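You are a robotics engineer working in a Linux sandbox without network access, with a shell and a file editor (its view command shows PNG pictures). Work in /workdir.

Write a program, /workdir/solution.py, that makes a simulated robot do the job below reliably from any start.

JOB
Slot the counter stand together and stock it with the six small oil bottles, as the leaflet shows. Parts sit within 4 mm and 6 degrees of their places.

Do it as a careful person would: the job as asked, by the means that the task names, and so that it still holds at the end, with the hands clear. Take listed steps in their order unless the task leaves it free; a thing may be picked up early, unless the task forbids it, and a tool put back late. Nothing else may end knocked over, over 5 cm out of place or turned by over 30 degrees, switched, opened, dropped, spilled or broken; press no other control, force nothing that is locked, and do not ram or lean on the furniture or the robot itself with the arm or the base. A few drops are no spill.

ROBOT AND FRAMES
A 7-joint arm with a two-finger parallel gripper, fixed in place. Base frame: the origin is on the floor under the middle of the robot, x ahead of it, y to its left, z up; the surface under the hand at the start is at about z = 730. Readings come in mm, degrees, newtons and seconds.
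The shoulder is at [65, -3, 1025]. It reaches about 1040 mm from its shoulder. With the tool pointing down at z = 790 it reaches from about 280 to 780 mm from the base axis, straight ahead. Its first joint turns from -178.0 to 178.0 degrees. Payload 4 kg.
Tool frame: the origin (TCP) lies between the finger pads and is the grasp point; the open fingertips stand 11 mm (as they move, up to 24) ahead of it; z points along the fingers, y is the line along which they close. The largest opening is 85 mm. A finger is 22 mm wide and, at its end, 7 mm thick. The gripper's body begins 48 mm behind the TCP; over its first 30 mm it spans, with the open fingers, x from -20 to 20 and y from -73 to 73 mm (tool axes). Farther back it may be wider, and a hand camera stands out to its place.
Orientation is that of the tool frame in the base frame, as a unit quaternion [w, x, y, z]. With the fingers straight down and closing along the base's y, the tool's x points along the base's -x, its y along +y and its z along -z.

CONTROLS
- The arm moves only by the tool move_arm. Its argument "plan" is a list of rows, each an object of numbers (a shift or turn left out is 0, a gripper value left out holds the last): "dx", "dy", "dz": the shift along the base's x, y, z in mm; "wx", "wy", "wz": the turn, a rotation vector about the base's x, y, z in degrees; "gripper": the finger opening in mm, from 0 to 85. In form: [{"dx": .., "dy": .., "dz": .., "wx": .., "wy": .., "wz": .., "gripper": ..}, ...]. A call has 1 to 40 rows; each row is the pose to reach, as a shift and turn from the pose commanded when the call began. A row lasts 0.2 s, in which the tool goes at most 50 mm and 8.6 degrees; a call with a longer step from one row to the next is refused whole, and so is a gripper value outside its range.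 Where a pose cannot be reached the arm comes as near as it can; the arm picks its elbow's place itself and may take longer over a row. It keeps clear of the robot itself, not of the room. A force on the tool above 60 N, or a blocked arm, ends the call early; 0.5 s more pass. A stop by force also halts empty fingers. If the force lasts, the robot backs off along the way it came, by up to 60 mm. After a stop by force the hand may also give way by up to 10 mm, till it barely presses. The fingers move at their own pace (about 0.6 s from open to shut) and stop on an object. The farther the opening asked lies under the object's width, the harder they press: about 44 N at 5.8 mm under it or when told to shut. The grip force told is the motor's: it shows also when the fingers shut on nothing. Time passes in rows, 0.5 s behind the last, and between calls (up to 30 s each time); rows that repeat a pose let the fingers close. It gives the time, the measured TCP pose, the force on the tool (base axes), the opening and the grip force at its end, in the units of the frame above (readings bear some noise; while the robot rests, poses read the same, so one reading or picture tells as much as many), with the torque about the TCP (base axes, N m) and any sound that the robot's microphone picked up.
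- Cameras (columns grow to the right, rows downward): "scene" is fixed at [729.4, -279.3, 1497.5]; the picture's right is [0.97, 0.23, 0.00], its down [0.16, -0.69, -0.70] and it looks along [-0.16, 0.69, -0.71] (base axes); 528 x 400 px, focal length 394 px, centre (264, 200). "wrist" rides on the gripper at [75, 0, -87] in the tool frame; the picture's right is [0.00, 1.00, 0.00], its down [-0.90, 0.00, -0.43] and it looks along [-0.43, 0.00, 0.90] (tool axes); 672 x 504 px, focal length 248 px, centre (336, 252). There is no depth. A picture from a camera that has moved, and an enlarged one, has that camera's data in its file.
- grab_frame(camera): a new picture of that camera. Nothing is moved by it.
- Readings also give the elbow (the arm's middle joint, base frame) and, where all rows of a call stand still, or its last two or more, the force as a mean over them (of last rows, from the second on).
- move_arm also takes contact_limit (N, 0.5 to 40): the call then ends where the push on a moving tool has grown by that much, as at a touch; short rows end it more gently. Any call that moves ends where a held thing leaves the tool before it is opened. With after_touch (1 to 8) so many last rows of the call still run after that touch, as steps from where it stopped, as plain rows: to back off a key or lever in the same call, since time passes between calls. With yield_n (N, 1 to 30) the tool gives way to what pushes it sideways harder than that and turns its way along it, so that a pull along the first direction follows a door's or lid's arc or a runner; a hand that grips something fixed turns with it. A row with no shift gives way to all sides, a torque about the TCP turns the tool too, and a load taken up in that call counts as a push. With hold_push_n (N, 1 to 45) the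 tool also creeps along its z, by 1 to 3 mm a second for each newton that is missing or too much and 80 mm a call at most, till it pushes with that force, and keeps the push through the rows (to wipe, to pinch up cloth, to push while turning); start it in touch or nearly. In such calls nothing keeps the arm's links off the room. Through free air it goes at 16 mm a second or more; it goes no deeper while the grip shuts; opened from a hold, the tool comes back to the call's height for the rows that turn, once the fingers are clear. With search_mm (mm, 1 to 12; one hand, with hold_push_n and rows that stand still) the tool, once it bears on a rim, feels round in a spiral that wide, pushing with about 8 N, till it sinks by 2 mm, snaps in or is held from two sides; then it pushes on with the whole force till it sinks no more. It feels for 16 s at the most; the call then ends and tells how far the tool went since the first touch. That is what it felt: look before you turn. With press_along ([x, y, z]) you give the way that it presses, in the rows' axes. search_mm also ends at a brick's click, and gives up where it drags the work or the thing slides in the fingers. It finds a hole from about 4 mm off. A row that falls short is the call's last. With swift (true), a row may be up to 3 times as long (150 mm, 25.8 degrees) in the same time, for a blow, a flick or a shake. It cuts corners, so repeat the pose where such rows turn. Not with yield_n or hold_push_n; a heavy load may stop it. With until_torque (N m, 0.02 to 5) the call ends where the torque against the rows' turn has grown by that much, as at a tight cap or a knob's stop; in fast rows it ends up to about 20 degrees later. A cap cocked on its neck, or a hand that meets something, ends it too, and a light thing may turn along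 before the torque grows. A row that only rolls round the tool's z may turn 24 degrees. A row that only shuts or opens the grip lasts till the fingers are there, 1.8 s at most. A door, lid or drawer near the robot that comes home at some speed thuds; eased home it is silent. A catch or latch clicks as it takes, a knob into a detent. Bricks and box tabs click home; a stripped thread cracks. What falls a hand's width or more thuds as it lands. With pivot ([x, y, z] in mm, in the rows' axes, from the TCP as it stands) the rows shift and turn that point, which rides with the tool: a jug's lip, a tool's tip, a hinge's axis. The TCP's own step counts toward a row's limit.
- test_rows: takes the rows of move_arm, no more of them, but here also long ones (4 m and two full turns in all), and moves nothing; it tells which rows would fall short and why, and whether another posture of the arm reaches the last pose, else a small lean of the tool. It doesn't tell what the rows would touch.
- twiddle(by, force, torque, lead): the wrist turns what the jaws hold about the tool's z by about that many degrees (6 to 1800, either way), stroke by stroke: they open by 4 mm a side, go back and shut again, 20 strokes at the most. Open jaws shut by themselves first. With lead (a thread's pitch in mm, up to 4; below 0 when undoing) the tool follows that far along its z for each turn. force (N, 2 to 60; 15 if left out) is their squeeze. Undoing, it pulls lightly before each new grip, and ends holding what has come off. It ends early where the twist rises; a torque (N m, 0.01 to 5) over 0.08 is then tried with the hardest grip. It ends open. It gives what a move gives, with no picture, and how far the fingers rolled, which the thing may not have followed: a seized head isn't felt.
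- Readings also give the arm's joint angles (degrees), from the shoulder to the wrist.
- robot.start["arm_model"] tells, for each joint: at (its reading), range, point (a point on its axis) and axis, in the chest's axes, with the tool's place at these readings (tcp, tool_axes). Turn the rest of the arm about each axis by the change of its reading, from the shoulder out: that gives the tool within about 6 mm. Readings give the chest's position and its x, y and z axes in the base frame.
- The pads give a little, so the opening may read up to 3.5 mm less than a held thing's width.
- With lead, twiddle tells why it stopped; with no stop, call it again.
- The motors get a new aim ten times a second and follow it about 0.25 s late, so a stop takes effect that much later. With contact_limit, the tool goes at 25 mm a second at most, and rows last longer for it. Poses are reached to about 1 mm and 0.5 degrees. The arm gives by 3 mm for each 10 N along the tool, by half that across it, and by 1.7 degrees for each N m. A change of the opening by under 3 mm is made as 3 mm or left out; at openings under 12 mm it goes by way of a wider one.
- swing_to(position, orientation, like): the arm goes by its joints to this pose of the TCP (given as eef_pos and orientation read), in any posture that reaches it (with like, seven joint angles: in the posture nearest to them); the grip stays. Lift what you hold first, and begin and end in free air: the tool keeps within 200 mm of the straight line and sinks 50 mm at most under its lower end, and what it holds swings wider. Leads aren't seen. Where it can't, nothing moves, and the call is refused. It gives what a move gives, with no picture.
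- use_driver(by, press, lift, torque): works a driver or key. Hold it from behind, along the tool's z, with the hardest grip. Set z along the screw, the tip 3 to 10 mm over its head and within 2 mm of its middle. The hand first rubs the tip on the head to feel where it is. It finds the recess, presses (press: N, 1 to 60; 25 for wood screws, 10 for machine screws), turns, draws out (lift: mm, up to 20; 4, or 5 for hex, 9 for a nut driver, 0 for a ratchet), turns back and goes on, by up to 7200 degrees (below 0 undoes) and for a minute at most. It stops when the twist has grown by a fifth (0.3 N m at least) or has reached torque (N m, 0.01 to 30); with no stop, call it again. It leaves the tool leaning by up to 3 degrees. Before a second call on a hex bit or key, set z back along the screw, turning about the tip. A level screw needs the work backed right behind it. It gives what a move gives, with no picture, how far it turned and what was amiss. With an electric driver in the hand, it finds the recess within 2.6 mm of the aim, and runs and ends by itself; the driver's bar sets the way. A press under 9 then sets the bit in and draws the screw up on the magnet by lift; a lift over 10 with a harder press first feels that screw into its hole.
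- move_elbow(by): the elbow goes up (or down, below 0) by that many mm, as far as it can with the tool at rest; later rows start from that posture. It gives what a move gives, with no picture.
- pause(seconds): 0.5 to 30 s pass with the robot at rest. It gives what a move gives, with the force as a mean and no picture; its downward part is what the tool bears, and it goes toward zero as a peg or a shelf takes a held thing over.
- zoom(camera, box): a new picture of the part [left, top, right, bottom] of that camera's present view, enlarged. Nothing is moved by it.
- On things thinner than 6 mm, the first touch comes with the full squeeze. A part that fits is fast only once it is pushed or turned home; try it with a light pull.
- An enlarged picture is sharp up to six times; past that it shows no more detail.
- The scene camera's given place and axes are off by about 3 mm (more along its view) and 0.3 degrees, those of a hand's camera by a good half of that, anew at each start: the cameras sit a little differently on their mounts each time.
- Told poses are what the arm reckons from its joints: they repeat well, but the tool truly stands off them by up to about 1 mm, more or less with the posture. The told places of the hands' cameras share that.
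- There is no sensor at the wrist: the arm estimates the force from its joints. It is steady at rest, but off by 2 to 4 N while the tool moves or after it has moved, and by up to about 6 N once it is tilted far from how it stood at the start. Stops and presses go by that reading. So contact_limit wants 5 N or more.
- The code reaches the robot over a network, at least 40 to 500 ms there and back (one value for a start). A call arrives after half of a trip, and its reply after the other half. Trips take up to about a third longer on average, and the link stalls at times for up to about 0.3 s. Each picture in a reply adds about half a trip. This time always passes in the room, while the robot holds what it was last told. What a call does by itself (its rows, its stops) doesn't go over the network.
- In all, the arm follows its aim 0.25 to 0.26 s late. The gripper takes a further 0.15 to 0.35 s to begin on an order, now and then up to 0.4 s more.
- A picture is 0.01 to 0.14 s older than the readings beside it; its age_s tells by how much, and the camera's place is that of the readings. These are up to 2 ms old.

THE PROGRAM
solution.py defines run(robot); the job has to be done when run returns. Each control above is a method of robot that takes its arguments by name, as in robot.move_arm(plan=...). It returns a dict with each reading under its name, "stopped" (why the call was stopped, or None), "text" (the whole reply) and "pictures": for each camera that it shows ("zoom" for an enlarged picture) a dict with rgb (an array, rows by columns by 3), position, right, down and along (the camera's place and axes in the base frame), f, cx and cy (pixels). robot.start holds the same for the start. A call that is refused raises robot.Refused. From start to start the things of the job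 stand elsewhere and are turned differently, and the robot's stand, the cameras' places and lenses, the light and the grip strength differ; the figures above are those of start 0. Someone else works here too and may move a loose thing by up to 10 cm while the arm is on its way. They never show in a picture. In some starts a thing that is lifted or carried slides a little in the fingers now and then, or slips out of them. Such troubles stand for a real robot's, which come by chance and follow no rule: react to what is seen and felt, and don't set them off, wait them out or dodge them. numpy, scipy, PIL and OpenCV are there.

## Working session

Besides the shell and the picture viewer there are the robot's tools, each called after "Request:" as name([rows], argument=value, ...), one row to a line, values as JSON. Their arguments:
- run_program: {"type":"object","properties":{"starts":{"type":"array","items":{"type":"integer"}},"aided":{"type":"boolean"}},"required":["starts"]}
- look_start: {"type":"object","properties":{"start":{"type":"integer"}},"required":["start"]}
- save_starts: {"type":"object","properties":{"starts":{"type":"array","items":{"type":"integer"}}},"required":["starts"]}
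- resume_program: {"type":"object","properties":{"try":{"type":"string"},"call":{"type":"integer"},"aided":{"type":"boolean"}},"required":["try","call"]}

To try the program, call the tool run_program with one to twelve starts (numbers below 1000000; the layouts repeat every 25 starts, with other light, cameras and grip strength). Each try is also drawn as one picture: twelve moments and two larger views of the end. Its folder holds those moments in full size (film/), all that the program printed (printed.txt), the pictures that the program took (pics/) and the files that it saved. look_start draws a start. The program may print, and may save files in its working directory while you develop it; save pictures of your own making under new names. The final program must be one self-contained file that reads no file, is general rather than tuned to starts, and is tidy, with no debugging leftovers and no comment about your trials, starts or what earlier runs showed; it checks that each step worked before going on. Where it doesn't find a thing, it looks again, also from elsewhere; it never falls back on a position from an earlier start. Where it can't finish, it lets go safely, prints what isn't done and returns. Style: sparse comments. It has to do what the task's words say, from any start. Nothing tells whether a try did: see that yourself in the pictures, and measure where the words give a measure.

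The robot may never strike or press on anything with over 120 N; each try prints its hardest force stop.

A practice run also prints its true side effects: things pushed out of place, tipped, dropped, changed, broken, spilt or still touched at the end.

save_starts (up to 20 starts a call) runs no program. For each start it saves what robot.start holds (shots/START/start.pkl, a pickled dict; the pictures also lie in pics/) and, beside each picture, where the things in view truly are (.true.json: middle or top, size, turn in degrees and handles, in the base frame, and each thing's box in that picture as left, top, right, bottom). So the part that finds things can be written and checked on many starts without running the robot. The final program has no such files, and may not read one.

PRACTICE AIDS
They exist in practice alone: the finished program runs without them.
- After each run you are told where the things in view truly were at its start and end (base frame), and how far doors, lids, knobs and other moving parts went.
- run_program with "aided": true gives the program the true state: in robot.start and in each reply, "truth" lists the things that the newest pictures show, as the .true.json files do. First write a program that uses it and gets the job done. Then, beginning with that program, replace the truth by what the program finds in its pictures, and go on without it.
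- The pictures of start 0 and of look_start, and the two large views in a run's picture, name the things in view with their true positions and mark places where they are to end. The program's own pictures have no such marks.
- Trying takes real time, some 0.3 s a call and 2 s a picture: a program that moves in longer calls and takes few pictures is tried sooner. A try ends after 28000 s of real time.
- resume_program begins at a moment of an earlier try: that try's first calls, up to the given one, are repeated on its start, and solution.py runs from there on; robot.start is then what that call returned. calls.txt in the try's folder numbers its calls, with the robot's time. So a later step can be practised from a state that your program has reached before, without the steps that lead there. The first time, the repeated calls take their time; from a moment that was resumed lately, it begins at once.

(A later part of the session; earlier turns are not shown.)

```bash
cd /workdir; cat dev/c_vision.py dev/d_arm.py
```

```text
# ---------------------------------------------------------------- pictures

def tints(rgb):
    """Log ratios of red to green and green to blue, and log brightness."""
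    v = np.log(rgb + 8.)
    return np.stack([v[..., 0] - v[..., 1], v[..., 1] - v[..., 2], v.mean(-1)], -1)


def table_tint(rgb):
    t = tints(np.asarray(rgb, np.float32)[::4, ::4]).reshape(-1, 3)
    wood = (t[:, 0] > -.05) & (t[:, 0] < .3) & (t[:, 1] > .13) & (t[:, 1] < .6) & (t[:, 2] > 4.3)
    return np.median(t[wood] if wood.sum() > 200 else t, axis=0)


def likeness(rgb, colour, wood):
    """How well pixels match a colour (0 to 1), judged against the table's wood."""
    def ramp(v, zero, one):
        return np.clip((v - zero) / (one - zero), 0, 1)
    rg, gb, light = np.moveaxis(tints(rgb) - wood.astype(np.float32), -1, 0)
    name = COLOURS[colour]
    if name == 'red':
        return ramp(rg, .18, .32) * ramp(gb, .12, .0)
    if name == 'blue':
        return ramp(gb, -.24, -.34) * ramp(rg, -.04, -.12)
    if name == 'green':
        return ramp(rg, -.1, -.2) * ramp(gb, -.2, -.08)
    if name == 'yellow':
        return ramp(gb, .1, .28) * ramp(rg, -.08, 0) * ramp(rg, .35, .25)
    if name == 'white':
        return ramp(gb, -.08, -.14) * ramp(light, -.6, -.3) * ramp(rg, .03, -.03) * ramp(rg, -.24, -.16)
    if name == 'black':
        return ramp(light, -.35, -.6) * ramp(rg, .05, -.01) * ramp(rg, -.24, -.16) * ramp(gb, .02, -.08)
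    return ramp(light, -.1, -.3) * ramp(gb, .06, -.01) * ramp(rg, -.09, -.03) * ramp(rg, .3, .2)


class View:
    """One picture with the pose of its camera (x right, y down, z along)."""

    def __init__(self, picture, wood):
        u, _, vt = np.linalg.svd(np.array([picture[k] for k in ('right', 'down', 'along')], float).T)
        self.told = np.eye(4)
        self.told[:3, :3], self.told[:3, 3] = u @ vt, picture['position']
        self.pose = self.told
        self.f, self.centre = picture['f'], np.array([picture['cx'], picture['cy']]) - .5
        self.rgb = np.asarray(picture['rgb'], np.float32)
        self.wood = wood
        self.hand = []

    def project(self, points, pose=None):
        pose = self.pose if pose is None else pose
        q = (np.asarray(points, float) - pose[:3, 3]) @ pose[:3, :3]
        return q[..., :2] / np.maximum(q[..., 2:], 1.) * self.f + self.centre

    def shows(self, pixels, margin=0):
        h, w = self.rgb.shape[:2]
        return np.all((pixels >= margin) & (pixels <= (w - 1 - margin, h - 1 - margin)), axis=-1)

    def free_sight(self, things, colour):
        """How far each pixel sees past known things; not at all where one of this colour shows."""
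        patches = []
        for thing in things:
            for box in thing.shape.boxes:
                points = apply(thing.pose, corners(box))
                near = norm(points - self.pose[:3, 3], axis=1).min() * (thing.shape.colour != colour)
                patches.append((near, self.project(points).clip(-9999, 9999).round().astype(np.int32)))
        depth = np.full(self.rgb.shape[:2], 9999, np.float32)
        for near, outline in sorted(patches, key=lambda patch: -patch[0]):
            cv2.fillConvexPoly(depth, cv2.convexHull(outline), float(near))
        return cv2.erode(depth, np.ones((3, 3), np.uint8))


def hidden(points, eye, pose, boxes, grow):
    """Which points the boxes of a body at `pose` hide from the eye."""
    T = inv(pose)
    p = apply(T, points)[:, None]
    d = apply(T, eye) - p
    d[np.abs(d) < 1e-9] = 1e-9
    a, b = (boxes[:, 0::2] - grow - p) / d, (boxes[:, 1::2] + grow - p) / d
    enter, leave = np.minimum(a, b).max(2), np.maximum(a, b).min(2)
    return ((enter < leave) & (leave > 0) & (enter < 1)).any(1)


def limbs(shape, eye):
    """The edges along which the round stretches of a shape meet the eye."""
    out = []
    for radius, low, high in shape.rounds:
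        if norm(eye[:2]) > 1.3 * radius:
            for way in (1, -1):
                a = np.arctan2(eye[1], eye[0]) + way * np.arccos(radius / norm(eye[:2]))
                n = np.array([np.cos(a), np.sin(a), 0.])
                ahead = .3 * way * np.array([n[1], -n[0], 0.])
                out += edge(n * radius + (0, 0, low), n * radius + (0, 0, high), n + ahead, n - ahead, 2.)
    return out


class Edges:
    """The edges of a shape that a view should show, with the peaks of contrast found across each."""

    def __init__(self, view, shape, pose, reach, others=()):
        self.view = view
        eye = apply(inv(pose), view.pose[:3, 3])
        points, tangents, n1, n2, colours = shape.points, shape.tangents, shape.n1, shape.n2, shape.colours
        extra = limbs(shape, eye)
        if extra:
            points, tangents, n1, n2 = (np.vstack([a, b]) for a, b in zip((points, tangents, n1, n2), zip(*extra)))
            colours = np.full(len(points), shape.colour)
        distance = norm(eye - points, axis=1)
        f1, f2 = ((n * (eye - points)).sum(1) / distance for n in (n1, n2))
        world = apply(pose, points)
        pixels = view.project(world)
        keep = (np.maximum(f1, f2) > .03) & view.shows(pixels, 4)
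        keep[keep] = ~hidden(points[keep], eye, np.eye(4), shape.boxes, -1.3)
        for thing in [*view.hand, *others]:
            keep[keep] = ~hidden(world[keep], view.pose[:3, 3], thing.pose, thing.shape.boxes, .3)
        self.points, self.pixels, self.scale = points[keep], pixels[keep], view.f / distance[keep]
        self.count = len(self.points)
        if not self.count:
            return
        along = view.project(apply(pose, self.points + tangents[keep] * .1)) - self.pixels
        along /= norm(along, axis=1)[:, None] + 1e-9
        self.normals = along[:, ::-1] * (1, -1)
        front = np.where((f1 > f2)[:, None], n2, n1) + .01 * (n1 + n2)
        outward = view.project(apply(pose, self.points + front[keep] * .1)) - self.pixels
        self.normals *= np.where((outward * self.normals).sum(1) < 0, -1, 1)[:, None]
        self.outline = np.minimum(f1, f2)[keep] < 0
        half = int(min(200, reach * self.scale.max() + 8))
        lines = self.pixels[:, None] + np.arange(-half, half + 1)[:, None] * self.normals[:, None]
        rgb = 0
        for t in (-2, -1, 0, 1, 2):
            at = (lines + t * along[:, None]).astype(np.float32)
            rgb += cv2.remap(view.rgb, at[..., 0], at[..., 1], cv2.INTER_LINEAR, borderMode=cv2.BORDER_REPLICATE) / 5
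        slope = norm(ndimage.gaussian_filter1d(rgb, 1.1, axis=1, order=1), axis=2) * view.shows(lines)
        own = np.zeros_like(slope)
        for colour in np.unique(colours[keep]):
            rows = colours[keep] == colour
            own[rows] = likeness(rgb[rows], colour, view.wood)
        within, beyond = np.maximum(np.roll(own, 2, axis=1), np.roll(own, 4, axis=1)), np.roll(own, -3, axis=1)
        within = np.where(self.outline[:, None], within * (1 - .4 * beyond), np.maximum(within, beyond))
        before, after = np.roll(slope, 1, axis=1), np.roll(slope, -1, axis=1)
        merit = slope ** 2 / (slope ** 2 + (1 + .025 * rgb.mean(2)) ** 2) * (.25 + .75 * within)
        merit *= (slope > before) & (slope >= after)
        merit[:, [0, 1, 2, 3, -3, -2, -1]] = 0
        place = np.arange(-half, half + 1) + .5 * (before - after) / np.minimum(before - 2 * slope + after, -1e-6)
        best = np.argsort(-merit, axis=1)[:, :8]
        self.peaks, self.merit = (np.take_along_axis(a, best, 1) for a in (place.clip(-half, half), merit))

    def offsets(self, pose, camera=None):
        """How far each sample moves across its edge, in pixels."""
        return ((self.view.project(apply(pose, self.points), camera) - self.pixels) * self.normals).sum(1)

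    def match(self, pose, gate):
        """The likeliest contrast peak within `gate` mm of each sample: its offset and merit."""
        away = self.peaks - self.offsets(pose)[:, None]
        fitting = self.merit * np.clip(1 - (away / np.maximum(gate * self.scale, 1.8)[:, None]) ** 2, 0, 1)
        best = np.arange(self.count), fitting.argmax(1)
        return self.peaks[best], self.merit[best] * (fitting[best] > 0)


def settle(J, peaks, merit, widths, x, prior):
    """Draw each row of x toward where samples that move by J @ x lie on contrast peaks; gives them best first."""
    rows = np.arange(len(J))
    for width in widths:
        away = peaks - (x @ J.T)[..., None]
        fitting = merit / (1 + (away / width[:, None]) ** 2) ** 2
        k = fitting.argmax(2)
        weight = np.take_along_axis(fitting, k[..., None], 2)[..., 0]
        score = weight.mean(1) - .01 * ((x + prior) ** 2).sum(1)
        weight = weight / width ** 2
        normal = np.einsum('mr,ri,rj->mij', weight, J, J, optimize=True) + 3 * np.eye(len(prior))
        x = np.linalg.solve(normal, ((weight * peaks[rows, k]) @ J - 3 * prior)[..., None])[..., 0]
        order = np.argsort(-score)[:max(20, len(x) * 2 // 3)]
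        x, score = x[order], score[order]
    return x, score


def fit(views, shape, pose, spread, others=(), pivot=None, rivals=3):
    """Shift and turn a shape by up to `spread`, in its own axes or a pivot's, till its edges lie on those seen.

    Gives the pose and the share of the outline that the pictures bear out.
    """
    spread = np.array(spread, float)
    free = np.flatnonzero(spread)
    centre = frame(*shape.middle) if pivot is None else pivot
    travel = spread * np.r_[1, 1, 1, np.radians(np.abs(shape.radii @ centre[:3, :3] ** 2))]

    def moved(x):
        v = np.zeros(6)
        v[free] = x * spread[free]
        return pose @ centre @ twist(v) @ inv(centre)

    def measure(x, reach):
        sets = [e for e in (Edges(view, shape, moved(x), reach, others) for view in views) if e.count]
        if sum(e.count for e in sets) < 20:
            return None
        steps = [moved(x + .01 * d) for d in np.eye(len(free))]
        J = np.vstack([np.stack([e.offsets(T) for T in steps], 1) / .01 for e in sets])
        return J, *(np.concatenate([getattr(e, name) for e in sets]) for name in ('peaks', 'merit', 'scale', 'outline'))

    def refine(x):
        for widths in ((1., .7, .5), (.4, .3, .3, .3)):
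            found = measure(x, 2.5)
            if not found:
                return -1., x, 0.
            J, peaks, merit, scale, outline = found
            (step,), (score,) = settle(J, peaks, merit, [np.hypot(.7, w * scale) for w in widths], 0 * x[None], x)
            x = x + step
        close = np.abs(peaks - (J @ step)[:, None]) < np.hypot(.9, .45 * scale)[:, None]
        return score, x, float((close & (merit > .35)).any(1)[outline].sum() / max(outline.sum(), 20))

    zero = np.zeros(len(free))
    found = measure(zero, norm(travel))
    if not found:
        return pose, 0.
    J, peaks, merit, scale, _ = (a[::1 + len(a) // 300] for a in found)
    starts = np.vstack([zero, np.random.default_rng(0).uniform(-1, 1, (80 * rivals, len(free)))])
    widths = [np.hypot(1., w * scale) for w in np.geomspace(max(1., travel.max() / 4), .5, 8)]
    distinct = []
    for x in settle(J, peaks, merit, widths, starts, zero)[0]:
        if len(distinct) < rivals and all(np.abs((x - other) * travel[free]).max() > 1 for other in distinct):
            distinct.append(x)
    _, x, support = max(map(refine, distinct), key=lambda result: result[0])
    return moved(x), support


class Search:
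    """Finds a shape by its colour in a set of views, given the things that are known."""

    def __init__(self, views, shape, others):
        self.views, self.shape, self.others = views, shape, others
        self.like = [np.pad(cv2.GaussianBlur(likeness(v.rgb, shape.colour, v.wood), (0, 0), .8), 1) for v in views]
        self.free = [np.pad(v.free_sight([*v.hand, *others], shape.colour), 1) for v in views]

    def seen(self, points):
        """For each point, the sum of its likeness over the views that show it, and their number."""
        total, looks = np.zeros(points.shape[:-1]), np.zeros(points.shape[:-1])
        for view, like, free in zip(self.views, self.like, self.free):
            k = (view.project(points) + 1.5).astype(int)
            k = k[..., 1].clip(0, like.shape[0] - 1), k[..., 0].clip(0, like.shape[1] - 1)
            shown = norm(points - view.pose[:3, 3], axis=-1) < free[k]
            total += like[k] * shown
            looks += shown
        return total, looks

    def score(self, inside, outside):
        (on, on_looks), (off, off_looks) = self.seen(inside), self.seen(outside)
        return (on / (on_looks + .15)).mean(-1) - (off.sum(-1) + .3) / (off_looks.sum(-1) + 1)

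    def guesses(self, z, around, radius, count):
        """Poses, best first, at which the colours suit the shape if it stands at height z."""
        shape = self.shape
        inside, outside = shape.inside + (0, 0, z), shape.outside + (0, 0, z)
        anchor = inside[0] * (1, 1, 0)
        steps = np.arange(-radius, radius + 1, 6. if shape is FOOT else 3.)
        spots = np.array(np.meshgrid(around[0] + steps, around[1] + steps, [0.])).reshape(3, -1).T
        total, looks = self.seen(spots + (0, 0, inside[0, 2]))
        spots = spots[total > .45 * np.maximum(looks, 1)]
        turn = 1 if shape.rounds else 360 if shape is PANEL else 180
        scored = []
        for yaw in np.arange(0, turn, 3.):
            R = frame(yaw=yaw)
            total, looks = self.seen(spots[:, None] + apply(R, inside[[len(inside) // 2, -1]] - anchor))
            at = spots[total.sum(1) >= .3 * looks.sum(1)]
            score = self.score(*(at[:, None] + apply(R, points - anchor) for points in (inside, outside)))
            scored.append(np.c_[score, at - apply(R, anchor), np.full(len(at), yaw)])
        scored = np.vstack(scored)
        scored = scored[scored[:, 0] > .15]
        out = []
        while len(scored) and len(out) < count:
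            _, x, y, _, yaw = scored[scored[:, 0].argmax()]
            out.append(frame(x, y, z, yaw))
            apart = np.abs((scored[:, 4] - yaw + turn / 2) % turn - turn / 2)
            scored = scored[(norm(scored[:, 1:3] - (x, y), axis=1) > 18) | (apart > 12)]
        return out

    def weigh(self, guess, spread):
        """The part as fitted near a guess, with a merit of up to 2 for its colours and edges."""
        shape = self.shape
        pose, support = fit(self.views, shape, guess, spread, self.others, rivals=2)
        on, off = (shape.on, shape.off) if spread[2] or guess[2, 2] < .99 else (shape.inside, shape.outside)
        return support + self.score(apply(pose, on), apply(pose, off)), Thing(shape, pose)


class Hull:
    """The share of views in which each cell of a space over the table has the colour of a shape."""

    def __init__(self, search, around, radius, step):
        self.shape, self.step = search.shape, step
        self.low = np.array([around[0] - radius, around[1] - radius, TABLE + 2 - step])
        cells = np.indices([int(length / step) for length in (2 * radius, 2 * radius, 260)])
        total, looks = search.seen(self.low + step * np.moveaxis(cells, 0, -1))
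        self.share = total / (looks + .3)
        self.share[..., 0] = -1

    def score(self, turn, middle):
        """How well the shape fills the hull, for rotation matrices and places of its middle."""
        def at(points):
            p = (points - self.shape.middle) @ turn.swapaxes(-1, -2) + middle[..., None, :]
            return ndimage.map_coordinates(self.share, np.moveaxis(p - self.low, -1, 0) / self.step,
                                           order=1, mode='nearest')
        return at(self.shape.on).mean(-1) - at(self.shape.off).clip(0).mean(-1)

    def climb(self, spot, n=500):
        """The best of many random poses around a spot, each improved by random steps."""
        rng = np.random.default_rng(0)
        rolls = np.where(rng.random(n) < .6, rng.choice((-90, 90), n), rng.uniform(-180, 180, n))
        turn = Rotation.from_euler('ZYX', np.c_[rng.uniform(-180, 180, n), rng.normal(0, 12, n), rolls], degrees=True)
        middle = spot + turn.apply(self.shape.middle - self.shape.on.mean(0)) + rng.normal(0, (10, 10, 5), (n, 3))
        turn = turn.as_matrix()
        score = self.score(turn, middle)
        for k, size in enumerate(np.geomspace(14, 1.5, 90)):
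            steps = rng.normal(0, size, (n, 6)) * (rng.random((n, 6)) < .5)
            new_turn = turn @ Rotation.from_rotvec(steps[:, 3:] / self.shape.radii).as_matrix()
            new_middle = middle + np.einsum('nij,nj->ni', turn, steps[:, :3])
            new_score = self.score(new_turn, new_middle)
            better = new_score > score
            turn[better], middle[better], score[better] = new_turn[better], new_middle[better], new_score[better]
            if k % 15 == 14:
                best = np.repeat(np.argsort(-score), 2)[:n]
                turn, middle, score = turn[best], middle[best], score[best]
        pose = frame(*middle[0])
        pose[:3, :3] = turn[0]
        return score[0], Thing(self.shape, pose @ frame(*-self.shape.middle))

    def guesses(self, count):
        """Places, best first, where the shape may lie in any pose."""
        blobs, n = ndimage.label(self.share > .55, np.ones((3, 3, 3)))
        sizes = np.bincount(blobs.ravel())[1:] * self.step ** 3
        labels = [k + 1 for k in np.argsort(-sizes)[:10] if sizes[k] > 1500]
        spots = [self.low + self.step * np.array(c) for c in ndimage.center_of_mass(blobs > 0, blobs, labels)]
        out = []
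        for score, thing in sorted(map(self.climb, spots), key=lambda result: -result[0]):
            log('    hull', self.shape.name, round(score, 2), thing.middle(), off(self, self.shape, thing.pose))  #dbg
            if score > .25 and not any(map(thing.overlaps, out)):
                out.append(thing)
        return out[:count]


# ---------------------------------------------------------------- arm

SHOULDER = np.array([60., 0., 1025.])
UPPER_ARM, FOREARM, HAND, STRETCH = 421., 314., 309.5, 724.
MOUNT = frame(75, 0, -87, pitch=-25.5) @ frame(yaw=90)
TABLE, RACKED, OVERHEAD = 730., 742., 965.
GIVE = .65


class Trouble(Exception):
    pass


class Slipped(Trouble):
    pass


def bearing(T):
    return np.degrees(np.arctan2(T[1, 3] - SHOULDER[1], T[0, 3] - SHOULDER[0]))


def station(radius, angle, z, turn=0., lean=0.):
    """A tool pose by its distance and bearing from the shoulder."""
    x, y, _ = SHOULDER + apply(frame(yaw=angle), (radius, 0, 0))
    return tool_at(x, y, z, angle + turn, lean)


def heading(tool):
    return np.degrees(np.arctan2(tool[0, 1], -tool[1, 1]))


def posture(tool):
    """The joint angles at a tool pose, with the elbow up."""
    wrist = apply(tool, (0, 0, -HAND)) - SHOULDER
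    d = norm(wrist)
    upper, lower = (np.degrees(np.arccos(np.clip((a * a + d * d - b * b) / (2 * a * d), -1, 1)))
                    for a, b in ((UPPER_ARM, FOREARM), (FOREARM, UPPER_ARM)))
    first, sink = np.degrees(np.arctan2(wrist[1], wrist[0])), np.degrees(np.arccos(wrist[2] / d))
    hand = inv(frame(yaw=first, pitch=sink + lower)) @ tool
    fifth, sixth = np.degrees(np.arctan2(hand[1, 2], hand[0, 2])), np.degrees(np.arccos(np.clip(hand[2, 2], -1, 1)))
    seventh = wrap(180 - yaw_of(inv(frame(yaw=fifth, pitch=sixth)) @ hand))
    return np.array([first, sink - upper, 0, upper + lower, -fifth, sixth, seventh])


def tool_of(joints):
    return (frame(*SHOULDER, yaw=joints[0], pitch=joints[1]) @ frame(z=UPPER_ARM, pitch=joints[3])
            @ frame(z=FOREARM, yaw=-joints[4], pitch=joints[5]) @ frame(z=HAND, yaw=180 - joints[6]))


def slack(tool):
    """About how many mm the arm has to spare at a tool pose; below 0 where it cannot take it."""
    d, (fifth, sixth, seventh) = norm(apply(tool, (0, 0, -HAND)) - SHOULDER), np.abs(posture(tool)[4:])
    if sixth < 12:
        fifth, seventh = 0, abs(roll(tool))
    return min(STRETCH - d, d - 262, 4 * min(155 - fifth, 113 - sixth, 158 - seventh))


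def twisted(tool):
    """Whether the wrist is so far round at a pose that the shortest turn may run it into its stops."""
    fifth, sixth, _ = np.abs(posture(within_reach(tool))[4:])
    return fifth > 60 and sixth > 12 or abs(roll(tool)) > 140


def within_reach(tool):
    """The pose, drawn toward the robot as far as the arm's length asks."""
    wrist = apply(tool, (0, 0, -HAND)) - SHOULDER
    over = 1 - np.sqrt(max((STRETCH + 2) ** 2 - wrist[2] ** 2, 0)) / norm(wrist[:2])
    return shifted(tool, *(-max(over, 0) * wrist[:2]))


def roll(tool):
    return wrap(heading(tool) - bearing(tool))


def path(start, goal, step, turn=7.):
    """Poses from one tool pose to another, turning the way that the last joint has room for."""
    swing = roll(goal) - roll(start) + wrap(bearing(goal) - bearing(start))
    tilt = untwist(inv(start) @ frame(yaw=-swing) @ goal)[3:]
    shift = goal[:3, 3] - start[:3, 3]
    n = int(max(norm(shift) / step, (abs(swing) + norm(tilt)) / turn)) + 1
    poses = []
    for t in np.linspace(0, 1, n + 1)[1:]:
        T = frame(yaw=t * swing) @ start @ twist(np.r_[0, 0, 0, t * tilt])
        T[:3, 3] = start[:3, 3] + t * shift
        poses.append(T)
    return poses


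def arc(start, goal, step):
    """Poses along a straight line that turn as the joints do when these go evenly, clear of their stops."""
    a, b = posture(within_reach(start)), posture(within_reach(goal))
    shift = goal[:3, 3] - start[:3, 3]
    n = int(max(norm(shift) / step, (np.abs(b - a).sum() + 50) / 6)) + 1
    poses = []
    for t in np.linspace(0, 1, n + 1)[1:-1]:
        joints = a + t * (b - a)
        joints[5] += max(0, 55 - joints[5]) * min(1, abs(b - a)[4] / 120) * np.sin(np.pi * t)
        poses.append(tool_of(joints))
        poses[-1][:3, 3] = start[:3, 3] + t * shift
    return poses + [goal]


class Arm:
    """Moves the tool. Its pose is kept in step with the told pose of the wrist camera."""

    def __init__(self, robot):
        self.robot, self.offset = robot, np.zeros(3)
        self.note(robot.start)
        self.aim = self.pose

    def note(self, reply):
        w, x, y, z = reply['orientation']
        self.pose = frame(*(reply['eef_pos'] + self.offset))
        self.pose[:3, :3] = Rotation.from_quat([x, y, z, w]).as_matrix()
        self.width, self.joints = reply['gripper_width'], reply['joint angles']
        self.force, self.resting = np.array(reply['force']), False
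        self.reply = reply  #dbg
        return reply.get('stopped')

    def rest(self):
        if not self.resting:
            self.note(self.robot.pause(seconds=.5))
            self.resting = True

    def adopt(self, pose):
        change = pose[:3, 3] - self.pose[:3, 3]
        self.offset, self.aim, self.pose = self.offset + change, shifted(self.aim, *change), pose

    def follow(self, poses, **options):
        """Run through the poses; tells why the arm stopped early, if it did."""
        while poses:
            rows = [np.r_[T[:3, 3] - self.aim[:3, 3], untwist(T @ inv(self.aim))[3:]] for T in poses[:40]]
            rows = list(itertools.takewhile(lambda row: norm(row[3:]) < 150, rows))
            plan = [dict(zip(('dx', 'dy', 'dz', 'wx', 'wy', 'wz'), map(float, row))) for row in rows]
            stopped = self.note(self.robot.move_arm(plan=plan, **options))
            self.aim, poses = poses[len(rows) - 1], poses[len(rows):]
            miss = untwist(inv(self.aim) @ self.pose)
            log('      miss', self.pose[:3, 3] - self.aim[:3, 3], untwist(self.pose @ inv(self.aim))[3:], 'F', self.force, self.reply['torque'], 'j', self.joints, stopped or '')  #dbg
            if stopped:
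                self.aim = self.pose
                if 'left the tool' in stopped:
                    raise Slipped('a part slipped out of the fingers')
                return stopped
            if norm(miss[:3]) > 9 or norm(miss[3:]) > 4:
                return 'it fell short'
            if not options:
                self.aim = self.aim @ twist(.15 * miss)

    def run(self, poses):
        stopped = self.follow([within_reach(T) for T in poses])
        if stopped:
            raise Trouble(f'the arm was stopped: {stopped}')

    def go(self, goal, step=30.):
        self.run(path(self.aim, goal, step))

    def feel(self, goal, step, limit=8.):
        """Move till the goal or a touch; tells whether there was a touch."""
        return bool(self.follow(path(self.aim, goal, step, step), contact_limit=limit))

    def swing(self, goal, like):
        """Go by the joints, into the posture that is nearest to `like`."""
        x, y, z, w = Rotation.from_matrix(goal[:3, :3]).as_quat().tolist()
        stopped = self.note(self.robot.swing_to(position=(goal[:3, 3] - self.offset).tolist(),
                                                orientation=[w, x, y, z], like=like.tolist()))
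        self.aim = self.pose
        log('swing', self.joints, like.round(), untwist(inv(goal) @ self.pose), stopped or '')  #dbg
        if stopped:
            raise Trouble(f'the arm was stopped: {stopped}')

    def fingers(self, opening):
        stopped = self.note(self.robot.move_arm(plan=[{'gripper': float(opening)}]))
        log('      fingers', opening, self.width, stopped or '')  #dbg
```

```bash
cd /workdir; cat dev/e_plan.py dev/f_site.py
```

```text
# ---------------------------------------------------------------- the plan

class Seat:
    """A part's place in the stand (x along the shelves, y to the back), and the heights where it enters a gap."""

    def __init__(self, shape, x, y, z, entries, yaw=0., dodge=0.):
        self.shape, self.entries, self.dodge = shape, entries, dodge
        self.depth, self.ledge = max(entries), min(entries)
        self.pose = frame(x, y, FOOT_HEIGHT - TAB + z, yaw)

    def way_down(self, z, bottom, radius):
        """Offsets along a narrow helix, which is slow at the entries, so that no edge sticks on a rim."""
        offsets = []
        while z > bottom:
            z = max(bottom, z - (.2 if any(-5.5 < z - entry < 2 for entry in self.entries) else 1.))
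            angle, r = len(offsets) * np.pi / 4, radius * min(1., (z - bottom) / 1.5)
            offsets.append((r * np.cos(angle), r * np.sin(angle), z))
        return offsets


FORK = (26, 14, 12)
STEPS = [*(Seat(PANEL, x, 0, 0, (TAB,), yaw=90) for x in (-SPAN, SPAN)),
         Seat(BRACE, 0, 39, 29, (45, 27, 18)),
         Seat(SHELF, 0, -39, 26, (38, 6), dodge=8), Seat(SHELF, 0, 39, 68, (38, 6), dodge=8),
         Seat(GREEN_RAIL, 0, 0, 86, FORK), Seat(YELLOW_RAIL, 0, -78, 44, FORK),
         *(Seat(GREEN_BOTTLE, x, 39, 74, (6,)) for x in POCKETS),
         *(Seat(YELLOW_BOTTLE, x, -39, 32, (6,)) for x in POCKETS),
         Seat(SIGN, 0, 78, 181, FORK)]
KIT = (PANEL, *BOARDS, SHELF, GREEN_BOTTLE, YELLOW_BOTTLE)
RACK_SLOTS = {PANEL: 42., BRACE: 0., SIGN: 0., GREEN_RAIL: -42., YELLOW_RAIL: -42.}


def hold(x, tips, lean, width):
    """The tool over x, leaning toward +x, with the lowest corner of its fingers at the height `tips`."""
    a = np.radians(lean)
    return tool_at(x, 0, tips + fingertip(width) * np.cos(a) + 11 * abs(np.sin(a)), 0, lean)


class Grip:
    """A way to hold a part: the tool's pose and its way off in the part's frame, and how little it is liked.

    Only a firm grip is true enough for a seat; the others serve to set a fallen part upright.
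    """

    def __init__(self, cost, tool, width, opening, away, firm=False):
        self.cost, self.tool, self.firm = cost, tool, firm
        self.width, self.opening, self.away = width, opening, np.array(away, float)

    def rolled(self):
        return Grip(self.cost + .5, self.tool @ frame(yaw=180), self.width, self.opening, self.away)


def flat_grips(x, z, half, sides, width, leans):
    """Grips on the edges of a part that lies on a face, with the fingertips just over the table."""
    ways = []
    for face, side, lean in itertools.product((1, -1), sides, leans):
        table, a = twist((x, face * half, z, face * 90, 0, 0)) @ frame(yaw=side), np.radians(lean)
        tool = table @ hold((11 * np.cos(a) - fingertip(width) * np.sin(a)) * (lean > 0), .5, lean, width)
        ways.append(Grip(2 + abs(lean - 30) / 15 + abs(x) / 80, tool, width, width + 20, (0, -face * 45, 0)))
    return ways


@functools.lru_cache(None)
def grips(shape):
    """The ways to hold a part, best first."""
    top = shape.high[2]
    if shape is PANEL:
        ways = [Grip(abs(lean - 26) / 8, hold(2, 55, lean, 9), 9, 30, (0, 0, 70), True) for lean in (26, 34)]
        for x, z in ((0, 97), (78, 110), (78, 160)):
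            ways += flat_grips(x, z, 4.5, (90, 270), 22, (0, 22, 30, 38))
    elif shape is SHELF:
        ways = [Grip(abs(lean - 6) / 6 + abs(x) / 15, hold(x, 2, lean, 54), 54, 70, (0, 0, 50), not x)
                for lean in (-6, 0, 6) for x in (0, -60, 60)]
    elif shape.rounds:
        ways = [Grip(abs(lean - 15) / 10, hold(-16 * np.sin(np.radians(lean)), 100, lean, 2 * CAP), 2 * CAP, 42,
                     (0, 0, 35) if lean < 50 else (-42, 0, 0), lean < 50)
                for lean in (5, 15, 25, 33, 40, 46, 55, 65, 78, 90)]
    else:
        ways = [Grip(abs(lean - 16) / 8 + (25 - cover) / 6 + abs(x) / 10,
                     hold(x - .25 * lean, max(6, top - cover), lean, 6), 6, 22, (0, 0, top + 10), lean < 30)
                for lean in (16, 24, 35, 45, 54) for cover in (25, 18, 13) for x in (0, -25, 25, -50, 50)]
        for x in (0, -55, 55):
            ways += flat_grips(x, top / 2, 3, (0, 180), top, (0, 22, 30, 38))[:8]
    ways += [grip.rolled() for grip in ways if not grip.firm]
    ways = [grip for grip in ways if grip.firm or gap(body(grip.opening), grip.tool, shape, np.eye(4)) > 2]
    return sorted(ways, key=lambda grip: grip.cost)


def turns(shape):
    """Turns about the upright that leave a part looking the same."""
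    return [frame(yaw=yaw) for yaw in range(0, 360, 15 if shape.rounds else 360 if shape is PANEL else 180)]


def nearest_turn(shape, place, pose):
    return max(turns(shape), key=lambda turn: np.sum((place @ turn)[:3, :3] * pose[:3, :3]))


def workable(base, margin):
    """Whether the arm reaches every seat of a stand at this pose."""
    def spare(seat, turn):
        tool = base @ seat.pose @ turn @ grips(seat.shape)[0].tool
        return min(slack(tool), slack(shifted(tool, z=seat.depth + 14)))
    return all(max(spare(seat, turn) for turn in turns(seat.shape)) > margin for seat in STEPS if not seat.shape.rounds)


def strain(pose, grip, rise):
    """How badly it suits the arm to hold a part at a pose, and to come there from above."""
    tool, hand = pose @ grip.tool, body(grip.opening).wire
    if np.any(apply(tool, hand)[:, 2] < TABLE + np.where(hand[:, 2] < -40, 5, .5)):
        return np.inf
    spare = min(slack(tool), slack(shifted(tool, z=rise)))
    above = (within_reach(shifted(tool, z=z)) for z in (50, 100, 160) if tool[2, 3] + z < 1000)
    if spare <= 0 or any(slack(T) < -5 for T in above):
        return np.inf
    return max(0, 20 - spare) / 10 + abs(roll(tool)) / 120 + twisted(tool)


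def room(pose, grip, things):
    """The least gap, up to 12 mm, that the open hand leaves to things on its way to a part at a pose."""
    tool, away, least = pose @ grip.tool, pose[:3, :3] @ grip.away, 12.
    near = [t for t in things if norm(t.middle()[:2] - apply(tool, (0, 0, -100))[:2]) < 350]
    for shift, thing in itertools.product((0 * away, .2 * away, .5 * away, away, away + (0, 0, 45)), near):
        if least > 1:
            least = gap(body(grip.opening), within_reach(shifted(tool, *shift)), thing.shape, thing.pose, least)
    return least


def headroom(points, things, floor, margin):
    """How far points have to rise to pass over a height and these things."""
    rise = floor - points[:, 2].min()
    for thing in things:
        longest = thing.pose[:3, np.argmax(norm(thing.pose[:2, :3], axis=0) * (thing.shape.high - thing.shape.low))]
        flat = frame(*thing.pose[:2, 3], 0, np.degrees(np.arctan2(longest[1], longest[0])))
        p = apply(inv(flat), points)
        for box in thing.shape.boxes:
            c = apply(inv(flat) @ thing.pose, corners(box))
            over = np.all((p[:, :2] > c[:, :2].min(0) - 16) & (p[:, :2] < c[:, :2].max(0) + 16), axis=1)
            if over.any():
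                rise = max(rise, c[:, 2].max() + margin - p[over, 2].min())
    return rise


def on_floor(shape, pose, floor):
    return shifted(pose, z=floor - apply(pose, np.vstack([shape.wire, shape.points]))[:, 2].min())


def settled(thing):
    """The part laid exactly level on the table or in a rack, if it nearly lies so."""
    shape, pose, middle = thing.shape, thing.pose, thing.middle()
    if shape.rounds:
        pose = pose @ frame(yaw=np.degrees(np.arctan2(-pose[2, 1], -pose[2, 0])))
    axis = pose[:3, np.abs(pose[2, :3]).argmax()]
    level = twist(np.r_[middle, np.degrees(np.cross(axis * np.sign(axis[2]), (0, 0, 1)))]) @ frame(*-middle) @ pose
    for floor in (TABLE, RACKED):
        rest = on_floor(shape, level, floor)
        if norm(apply(rest, shape.wire) - apply(pose, shape.wire), axis=1).max() < 3.5:
            return Thing(shape, rest)
    return Thing(shape, pose)


# ---------------------------------------------------------------- the workplace

class Site:
    """What is known of the table and the stand, and the looks and moves that find it out."""

    def __init__(self, robot):
        self.robot, self.arm = robot, Arm(robot)
        self.wide = robot.start['pictures']['wrist']
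        self.wood = table_tint(self.wide['rgb'])
        self.lens = np.eye(4)
        self.base = self.ground = self.load = None
        self.loose, self.racks, self.done = [], [], {}

    def built(self, but=None):
        return [Thing(seat.shape, self.base @ pose) for seat, pose in self.done.items() if seat is not but]

    def surroundings(self, but=None):
        stand = [] if self.base is None else [Thing(FOOT, self.base)] + self.built(but)
        return [thing for thing in self.loose + self.racks if thing is not but] + stand

    def screens(self, but=None):
        """What may hide a part from the camera."""
        return [t for t in self.surroundings(but) if t.shape not in (FOOT, RACK)]

    def carried(self):
        return Thing(self.load.shape, self.arm.pose @ self.load.pose)

    def target(self, seat):
        """A seat's pose in the stand, following the parts that bear it as they really stand."""
        x, y, z = seat.pose[:3, 3]
        if seat.shape.rounds:
            bearers = [(s, (x, y, z)) for s in self.done if s.shape is SHELF and s.pose[1, 3] == y]
        else:
            bearers = [(s, (s.pose[0, 3], y, z + 15)) for s in STEPS[:2] if s in self.done]
        if seat.shape is PANEL or not bearers:
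            return seat.pose
        moves = np.array([apply(self.done[s] @ inv(s.pose), p) - p for s, p in bearers])
        skew = np.degrees((moves[-1, 1] - moves[0, 1]) / (2 * SPAN))
        return shifted(seat.pose, *moves.mean(0)[:2]) @ frame(yaw=skew)

    def deviation(self, seat, pose):
        """How far a part at a pose is off a seat: a shift and a turn in the seat's axes."""
        place = self.base @ self.target(seat)
        return untwist(inv(place) @ pose @ inv(nearest_turn(seat.shape, place, pose)))

    def seated(self, seat, pose):
        off = np.abs(self.deviation(seat, pose))
        shift, tilt = (3.8, 4.) if seat.shape.rounds else (3., 4.5) if seat.shape is PANEL else (3., 2.)
        return off[:3].max() < shift and off[4] < tilt and off[3] < 5.5

    def lodged(self, seat, pose):
        """Whether a part stands in the gap that leads to its seat."""
        off = self.deviation(seat, pose)
        return abs(off[0]) < 13 and abs(off[1]) < 5 and -5 < off[2] < seat.depth - 2 and norm(off[3:5]) < 10

    def travel(self, goal):
        """Up, across and down: with an empty hand above everything, with a part no higher than need be."""
        arm, points = self.arm, body(round(self.arm.width)).wire
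        if self.load:
            points = np.vstack([points, self.load.points()])
        things, floor = self.surroundings(), TABLE + 32 if self.load else OVERHEAD
        line = [arm.aim] + (arc if twisted(arm.aim) or twisted(goal) else path)(arm.aim, goal, 25)
        rises = ndimage.maximum_filter1d([headroom(apply(T, points), things, floor, 22) for T in line], 3)
        z = np.array([T[2, 3] for T in line]) + rises
        z = np.minimum(np.maximum.accumulate(z), np.maximum.accumulate(z[::-1])[::-1])
        z[0], z[-1] = max(z[0], arm.aim[2, 3]), max(z[-1], goal[2, 3])
        k = np.arange(len(z))
        z = (z - 25. * np.abs(k - k[:, None])).max(1)
        line = [shifted(T, z=height - T[2, 3]) for T, height in zip(line, z)]
        log('  arc', round(min(slack(within_reach(T)) for T in line)), posture(goal).round()) if twisted(arm.aim) or twisted(goal) else 0  #dbg
        near = shifted(goal, z=min(90., line[-1][2, 3] - goal[2, 3]))
        arm.run(path(arm.aim, line[0], 25) + line[1:] + path(line[-1], near, 25))
        if near[2, 3] > goal[2, 3] + .1 and arm.feel(goal, 15, 12):
            raise Trouble('something is in the way')

    def straighten(self):
        """Rise, and take the posture with the elbow up."""
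        arm = self.arm
        arm.go(shifted(arm.aim, z=max(0., 1090 - arm.aim[2, 3])))
        arm.fingers(30)
        goal = station(480, bearing(arm.aim), 1090)
        arm.swing(goal, posture(goal))

    def picture(self, around=None):
        """A wrist picture, enlarged around some points if these are given."""
        self.arm.rest()
        if around is None:
            picture = self.robot.grab_frame(camera='wrist')['pictures']['wrist']
        else:
            size = np.array(self.wide['rgb'].shape[1::-1])
            q = apply(inv(self.arm.pose @ MOUNT @ self.lens), around)
            pixels = q[:, :2] / np.maximum(q[:, 2:], 1) * self.wide['f'] + (self.wide['cx'], self.wide['cy'])
            low, high = (pixels.min(0) - 14).clip(0, size), (pixels.max(0) + 14).clip(0, size)
            span = np.ceil(np.clip(((high - low) / size).max(), .25, 1) * 168) / 168 * size
            corner = np.round((low + high - span) / 2).clip(0, size - span)
            box = [int(round(v)) for v in (*corner, *(corner + span))]
            picture = self.robot.zoom(camera='wrist', box=box)['pictures']['zoom']
        view = View(picture, self.wood)
        self.arm.adopt(view.told @ inv(MOUNT))
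        view.pose = view.told @ self.lens
        view.hand = [Thing(body(round(self.arm.width), False), self.arm.pose)]
        keep(self, view)  #dbg
        return view

    def tour(self, stations, around=None):
        views = []
        for pose in stations:
            self.travel(within_reach(pose))
            views.append(self.picture(around))
        return views

    def close_up(self, thing):
        """Enlarged pictures of a part that is between the fingers."""
        shape, camera = thing.shape, self.arm.pose @ MOUNT
        points = apply(thing.pose, shape.points)
        seen = apply(inv(camera), points)
        rows = seen[:, 1] / seen[:, 2]
        shown = (seen[:, 2] > 0) & (rows > -1) & (rows < .3)
        shown &= ~hidden(points, camera[:3, 3], thing.pose, shape.boxes, -1.3)
        if shown.sum() < 2:
            return [self.picture()]
        middle = (rows[shown].min() + rows[shown].max()) / 2
        halves = [shown] if shape.rounds else [shown & (rows < middle), shown & (rows >= middle)]
        return [self.picture(points[half]) for half in halves]

    def detect(self, views, shape, z, around, count, earlier=()):
        """Up to `count` of a part that stands at height z or where it did before, and some doubtful ones."""
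        search = Search(views, shape, self.screens())
        guesses = [t.pose for t in earlier if t.pose[2, 2] > .9999] + search.guesses(z, around, 600, count + 5)
        weighed = [search.weigh(guess, (10, 10, 0, 0, 0, 0 if shape.rounds else 4)) for guess in guesses]
        taken, found, doubtful = [t for t in self.surroundings() if t.shape is not RACK], [], []
        for merit, thing in sorted(weighed, key=lambda w: -w[0]):
            if merit > .8 and not any(map(thing.overlaps, taken + found + doubtful)):
                log('  found' if len(found) < count and merit > 1.2 else '    weak', shape.name, round(merit, 2), thing.pose[:3, 3], round(yaw_of(thing.pose)), off(self, shape, thing.pose))  #dbg
                (found if len(found) < count and merit > 1.2 else doubtful).append(thing)
        return found, doubtful

    def examine(self, guess):
        """Look at a spot from several sides; gives the part that lies there in whatever pose, or None."""
        shape, spot = guess.shape, guess.middle()
        radius, angle = norm(spot[:2] - SHOULDER[:2]), bearing(frame(*spot))
        stations = [station(max(radius + out, 330), angle + np.degrees(aside / radius), 1035, lean=lean)
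                    for out, aside, lean in ((-40, -150, 20), (-170, 0, 25), (-40, 150, 20), (40, 0, 5))]
        views = self.tour(stations, np.vstack([guess.points(), spot + ring(shape.radii.max() + 15, 0, 8)]))
        search = Search(views, shape, self.surroundings() if shape is SHELF else self.screens())
        flip = twist(np.r_[shape.middle, 180, 0, 0]) @ frame(*-shape.middle)
        poses = [t.pose for t in [guess] + Hull(search, spot, 180, 3).guesses(2)]
        spread = np.r_[7, 7, 7, np.minimum(np.degrees(7 / shape.radii), 12) * (1, 1, not shape.rounds)]
        weighed = [search.weigh(pose @ turn, spread) for pose in poses for turn in (np.eye(4), flip)]
        merit, thing = max(weighed, key=lambda w: w[0])
        log('  examined', shape.name, np.array([w[0] for w in weighed]), thing.middle(), thing.pose[2, :3], off(self, shape, thing.pose))  #dbg
        for v in views: mark(v, shape, thing.pose, search.others)  #dbg
        if merit > 1 and not any(thing.overlaps(t) for t in self.screens() if t.shape is shape):
            return settled(thing)

    def calibrate(self):
        """Find how the camera really sits on the hand, from views of the foot."""
        radius, angle = min(norm(self.base[:2, 3] - SHOULDER[:2]), 620), bearing(self.base)
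        views = self.tour([station(radius + lean, angle, 1005, turn, lean)
                           for turn, lean in ((135, 0), (45, 0), (0, 25), (-45, 0), (-135, 0))],
                          Thing(FOOT, self.base).points())
        start, x = fit(views, FOOT, self.base, (10, 10, 0, 0, 0, 3))[0], np.zeros(9)

        def foot(x):
            return start @ frame(x[6], x[7], 0, x[8])

        def misses(x):
            return np.concatenate([(e.offsets(foot(x), e.view.told @ twist(x[:6])) - offset) * merit
                                   for e, offset, merit in found] + [x[:6] * (.3, .3, .3, 3, 3, 3)])

        for gate in (6, 4, 2, 1, .8):
            sets = [Edges(view, FOOT, foot(x), gate) for view in views]
            found = [(e, *e.match(foot(x), gate)) for e in sets if e.count]
            x = least_squares(misses, x, loss='soft_l1', f_scale=.5).x
            for view in views:
                view.pose = view.told @ twist(x[:6])
        support = fit(views, FOOT, foot(x), (1, 1, 0, 0, 0, .3))[1]
        log('lens', x, support)  #dbg
        if support > .55:
            self.lens, self.base = twist(x[:6]), foot(x)
        return support > .55

    def find_foot(self):
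        scene = self.robot.start['pictures']['scene']
        eye, along = np.array(scene['position']), np.array(scene['along'])
        angle = bearing(frame(*(eye + along * (TABLE - eye[2]) / along[2])))
        for shift in (0, -40, 40, 0):
            self.base = None
            views = self.tour([station(560, angle + shift + a, 1090, lean=15) for a in (20, -20)])
            self.wood = table_tint(np.vstack([view.rgb for view in views]))
            found, doubtful = self.detect(views, FOOT, TABLE, station(560, angle + shift, 0)[:2, 3], 1)
            for foot in (found + doubtful)[:1]:
                self.base = foot.pose
                if self.calibrate():
                    if abs(wrap(yaw_of(self.base) + 90 - bearing(self.base))) > 90:
                        self.base = self.base @ frame(yaw=180)
                    return
        raise Trouble('the foot was not found')

    def find_stand(self, views):
        """Search for a stand that has been moved."""
        before = self.base
        for self.base in Search(views, FOOT, []).guesses(TABLE, before[:2, 3], 200, 6):
            if abs(wrap(yaw_of(self.base) - yaw_of(before))) > 90:
                self.base = self.base @ frame(yaw=180)
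            if self.sight_foot(views, 12):
                return
        self.base = before
        raise Trouble('the stand was not found again')

    def missing(self, shape):
        return sum(s.shape is shape and s not in self.done for s in STEPS) - sum(t.shape is shape for t in self.loose)

    def take_stock(self):
        """Find the stand again, and all the parts that are not yet in it."""
        angle, views, earlier, doubtful = bearing(self.base), [], list(self.loose), []
        for fan in ([(560, -34, 15), (700, -20, 32), (560, 0, 15), (700, 20, 32), (560, 34, 15)],
                    [(620, 50, 25), (420, 22, 10), (420, -22, 10), (620, -50, 25)]):
            views += self.tour([station(r, angle + a, 1090, lean=lean) for r, a, lean in fan])
            if not self.sight_foot(views, 8):
                self.find_stand(views)
            for shape in KIT:
                self.loose = [t for t in self.loose if t.shape is not shape]
                if self.missing(shape):
                    found, weak = self.detect(views, shape, RACKED if shape in RACK_SLOTS else TABLE, self.base[:2, 3],
                                              self.missing(shape), [t for t in earlier if t.shape is shape])
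                    self.loose, doubtful = self.loose + found, weak[:1] + doubtful
            if not any(map(self.missing, KIT)):
                break
        for thing in self.loose:
            self.note_rack(thing)
        for shape in filter(self.missing, KIT):
            log('hunt', shape.name)  #dbg
            search = Search(views, shape, self.surroundings() if shape is SHELF else self.screens())
            guesses = Hull(search, self.base[:2, 3], 520, 6).guesses(3)
            for guess in guesses + [t for t in earlier[::-1] + doubtful if t.shape is shape]:
                if self.missing(shape) and not any(guess.overlaps(t) for t in self.screens() if t.shape is shape):
                    self.loose += filter(None, [self.examine(guess)])
        if self.ground is None:
            points = np.vstack([t.points() for t in self.surroundings()])[:, :2]
            self.ground = cv2.convexHull(points.astype(np.float32))[:, 0]

    def note_rack(self, thing):
        """Place a rack by a part that stands in it; its y points toward the foot."""
        if thing.shape not in RACK_SLOTS or abs(thing.pose[2, 3] - RACKED) > .01:
            return
        pose = thing.pose @ frame(yaw=0 if (inv(thing.pose) @ self.base)[1, 3] > 0 else 180)
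        rack = Thing(RACK, pose @ frame(0, -RACK_SLOTS[thing.shape], TABLE - RACKED))
        apart = [norm(rack.middle() - other.middle()) for other in self.racks]
        if min(apart, default=np.inf) < 6:
            self.racks[np.argmin(apart)] = rack
        elif min(apart, default=np.inf) > 170 and len(self.racks) < 2:
            self.racks.append(rack)

    def sight(self, thing, views, spread):
        """Correct a loose part's place and heading from pictures; tells whether they show it."""
        shape = thing.shape
        turn = 0 if shape.rounds and thing.pose[2, 2] > .9 else spread / 2.5
        level = inv(thing.pose) @ frame(*thing.middle(), yaw_of(thing.pose))
        pose, support = fit(views, shape, thing.pose, (spread, spread, 0, 0, 0, turn), self.screens(thing), level)
        log('  sight', untwist(inv(thing.pose @ level) @ pose @ level), round(support, 2), off(self, shape, pose))  #dbg
        for v in views: mark(v, shape, pose, self.screens(thing))  #dbg
        if support > .6:
            thing.pose = pose
        return support > .6

    def sight_foot(self, views, spread):
        base, support = fit(views, FOOT, self.base, (spread, spread, 0, 0, 0, spread / 3), self.screens())
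        log('  foot', untwist(inv(self.base) @ base), round(support, 2))  #dbg
        if support > .5:
            self.base = base
        return support > .5

    def sight_stand(self):
        """Correct the stand's pose from a look past the held part."""
        whole = Shape.joined([(FOOT, np.eye(4))] + [(s.shape, T) for s, T in self.done.items() if not s.shape.rounds])
        view = self.picture()
        screens = [self.carried()] + [t for t in self.screens() if t.shape.rounds]
        base, support = fit([view], whole, self.base, (5, 5, 0, 0, 0, 1.5), screens)
        log('  stand', untwist(inv(self.base) @ base), round(support, 2))  #dbg
        mark(view, whole, base, screens)  #dbg
        if support < .5:
            raise Trouble('the stand is not where it was')
        self.base = base

    def sight_held(self, firm):
        """See where the part sits in the fingers; tells how far it has slid, or None if it is not seen."""
        shape = self.load.shape
        views = self.close_up(self.carried())
        part, pads = self.carried().pose, inv(self.load.pose) @ frame(z=12)
        spread = 9, 1.5, 9, 2, 8, 2
        if firm:
            pads = frame(*pads[:3, 3])
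            spread = ((0, 1.5, 9, 0, 0, 1) if shape in BOARDS else (.3, 1.5, 9, 1, 3, 0) if shape.rounds else
                      (2, 1.5, 9, 1, 6, 1))
        pose, support = fit(views, shape, part, spread, pivot=pads)
        change = untwist(inv(part @ pads) @ pose @ pads)
        log('  in hand', change, round(support, 2), off(self, shape, pose))  #dbg
        for v in views: mark(v, shape, pose)  #dbg
        if support > .5:
            self.load.pose = inv(self.arm.pose) @ pose
            return norm(change[[0, 2]])

    def inspect(self, sides=(0,)):
        """Look at the stand from the front and measure where its parts sit; gives the seats that look empty."""
        stations = []
        for x in sides:
            options = [self.base @ tool_at(x, -back, z, 90, lean)
                       for back, z, lean in ((160, 290, 38), (110, 310, 28), (50, 340, 18), (20, 340, 8))]
            stations.append(max(options, key=lambda tool: min(slack(tool), 10)))
        views = self.tour(stations, np.vstack([t.points() for t in [Thing(FOOT, self.base)] + self.built()]))
        if not self.sight_foot(views, 6) and not self.sight_foot(views, 20):
            raise Trouble('the stand is not where it was')
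        empty = []
        for seat in filter(self.done.__contains__, STEPS):
            shape = seat.shape
            spread = ((1, 1.5, 5, 6, 1.5, .5) if shape is PANEL else (2, 1.5, 6, 2, 2, .5) if shape is SHELF else
                      (2, 2, 6, 3, 3, 0) if shape.rounds else (3, 1, 6, 1.5, 2, .3))
            pose, support = fit(views, shape, self.base @ self.target(seat), spread, self.screens(seat), frame(z=6))
            log('  sits', shape.name, untwist(inv(self.base @ seat.pose) @ pose), round(support, 2), off(self, shape, self.base @ seat.pose))  #dbg
            mark(views[0], shape, pose, self.screens(seat))  #dbg
            if support > .4:
                self.done[seat] = inv(self.base) @ pose
            else:
                empty.append(seat)
        return empty
```

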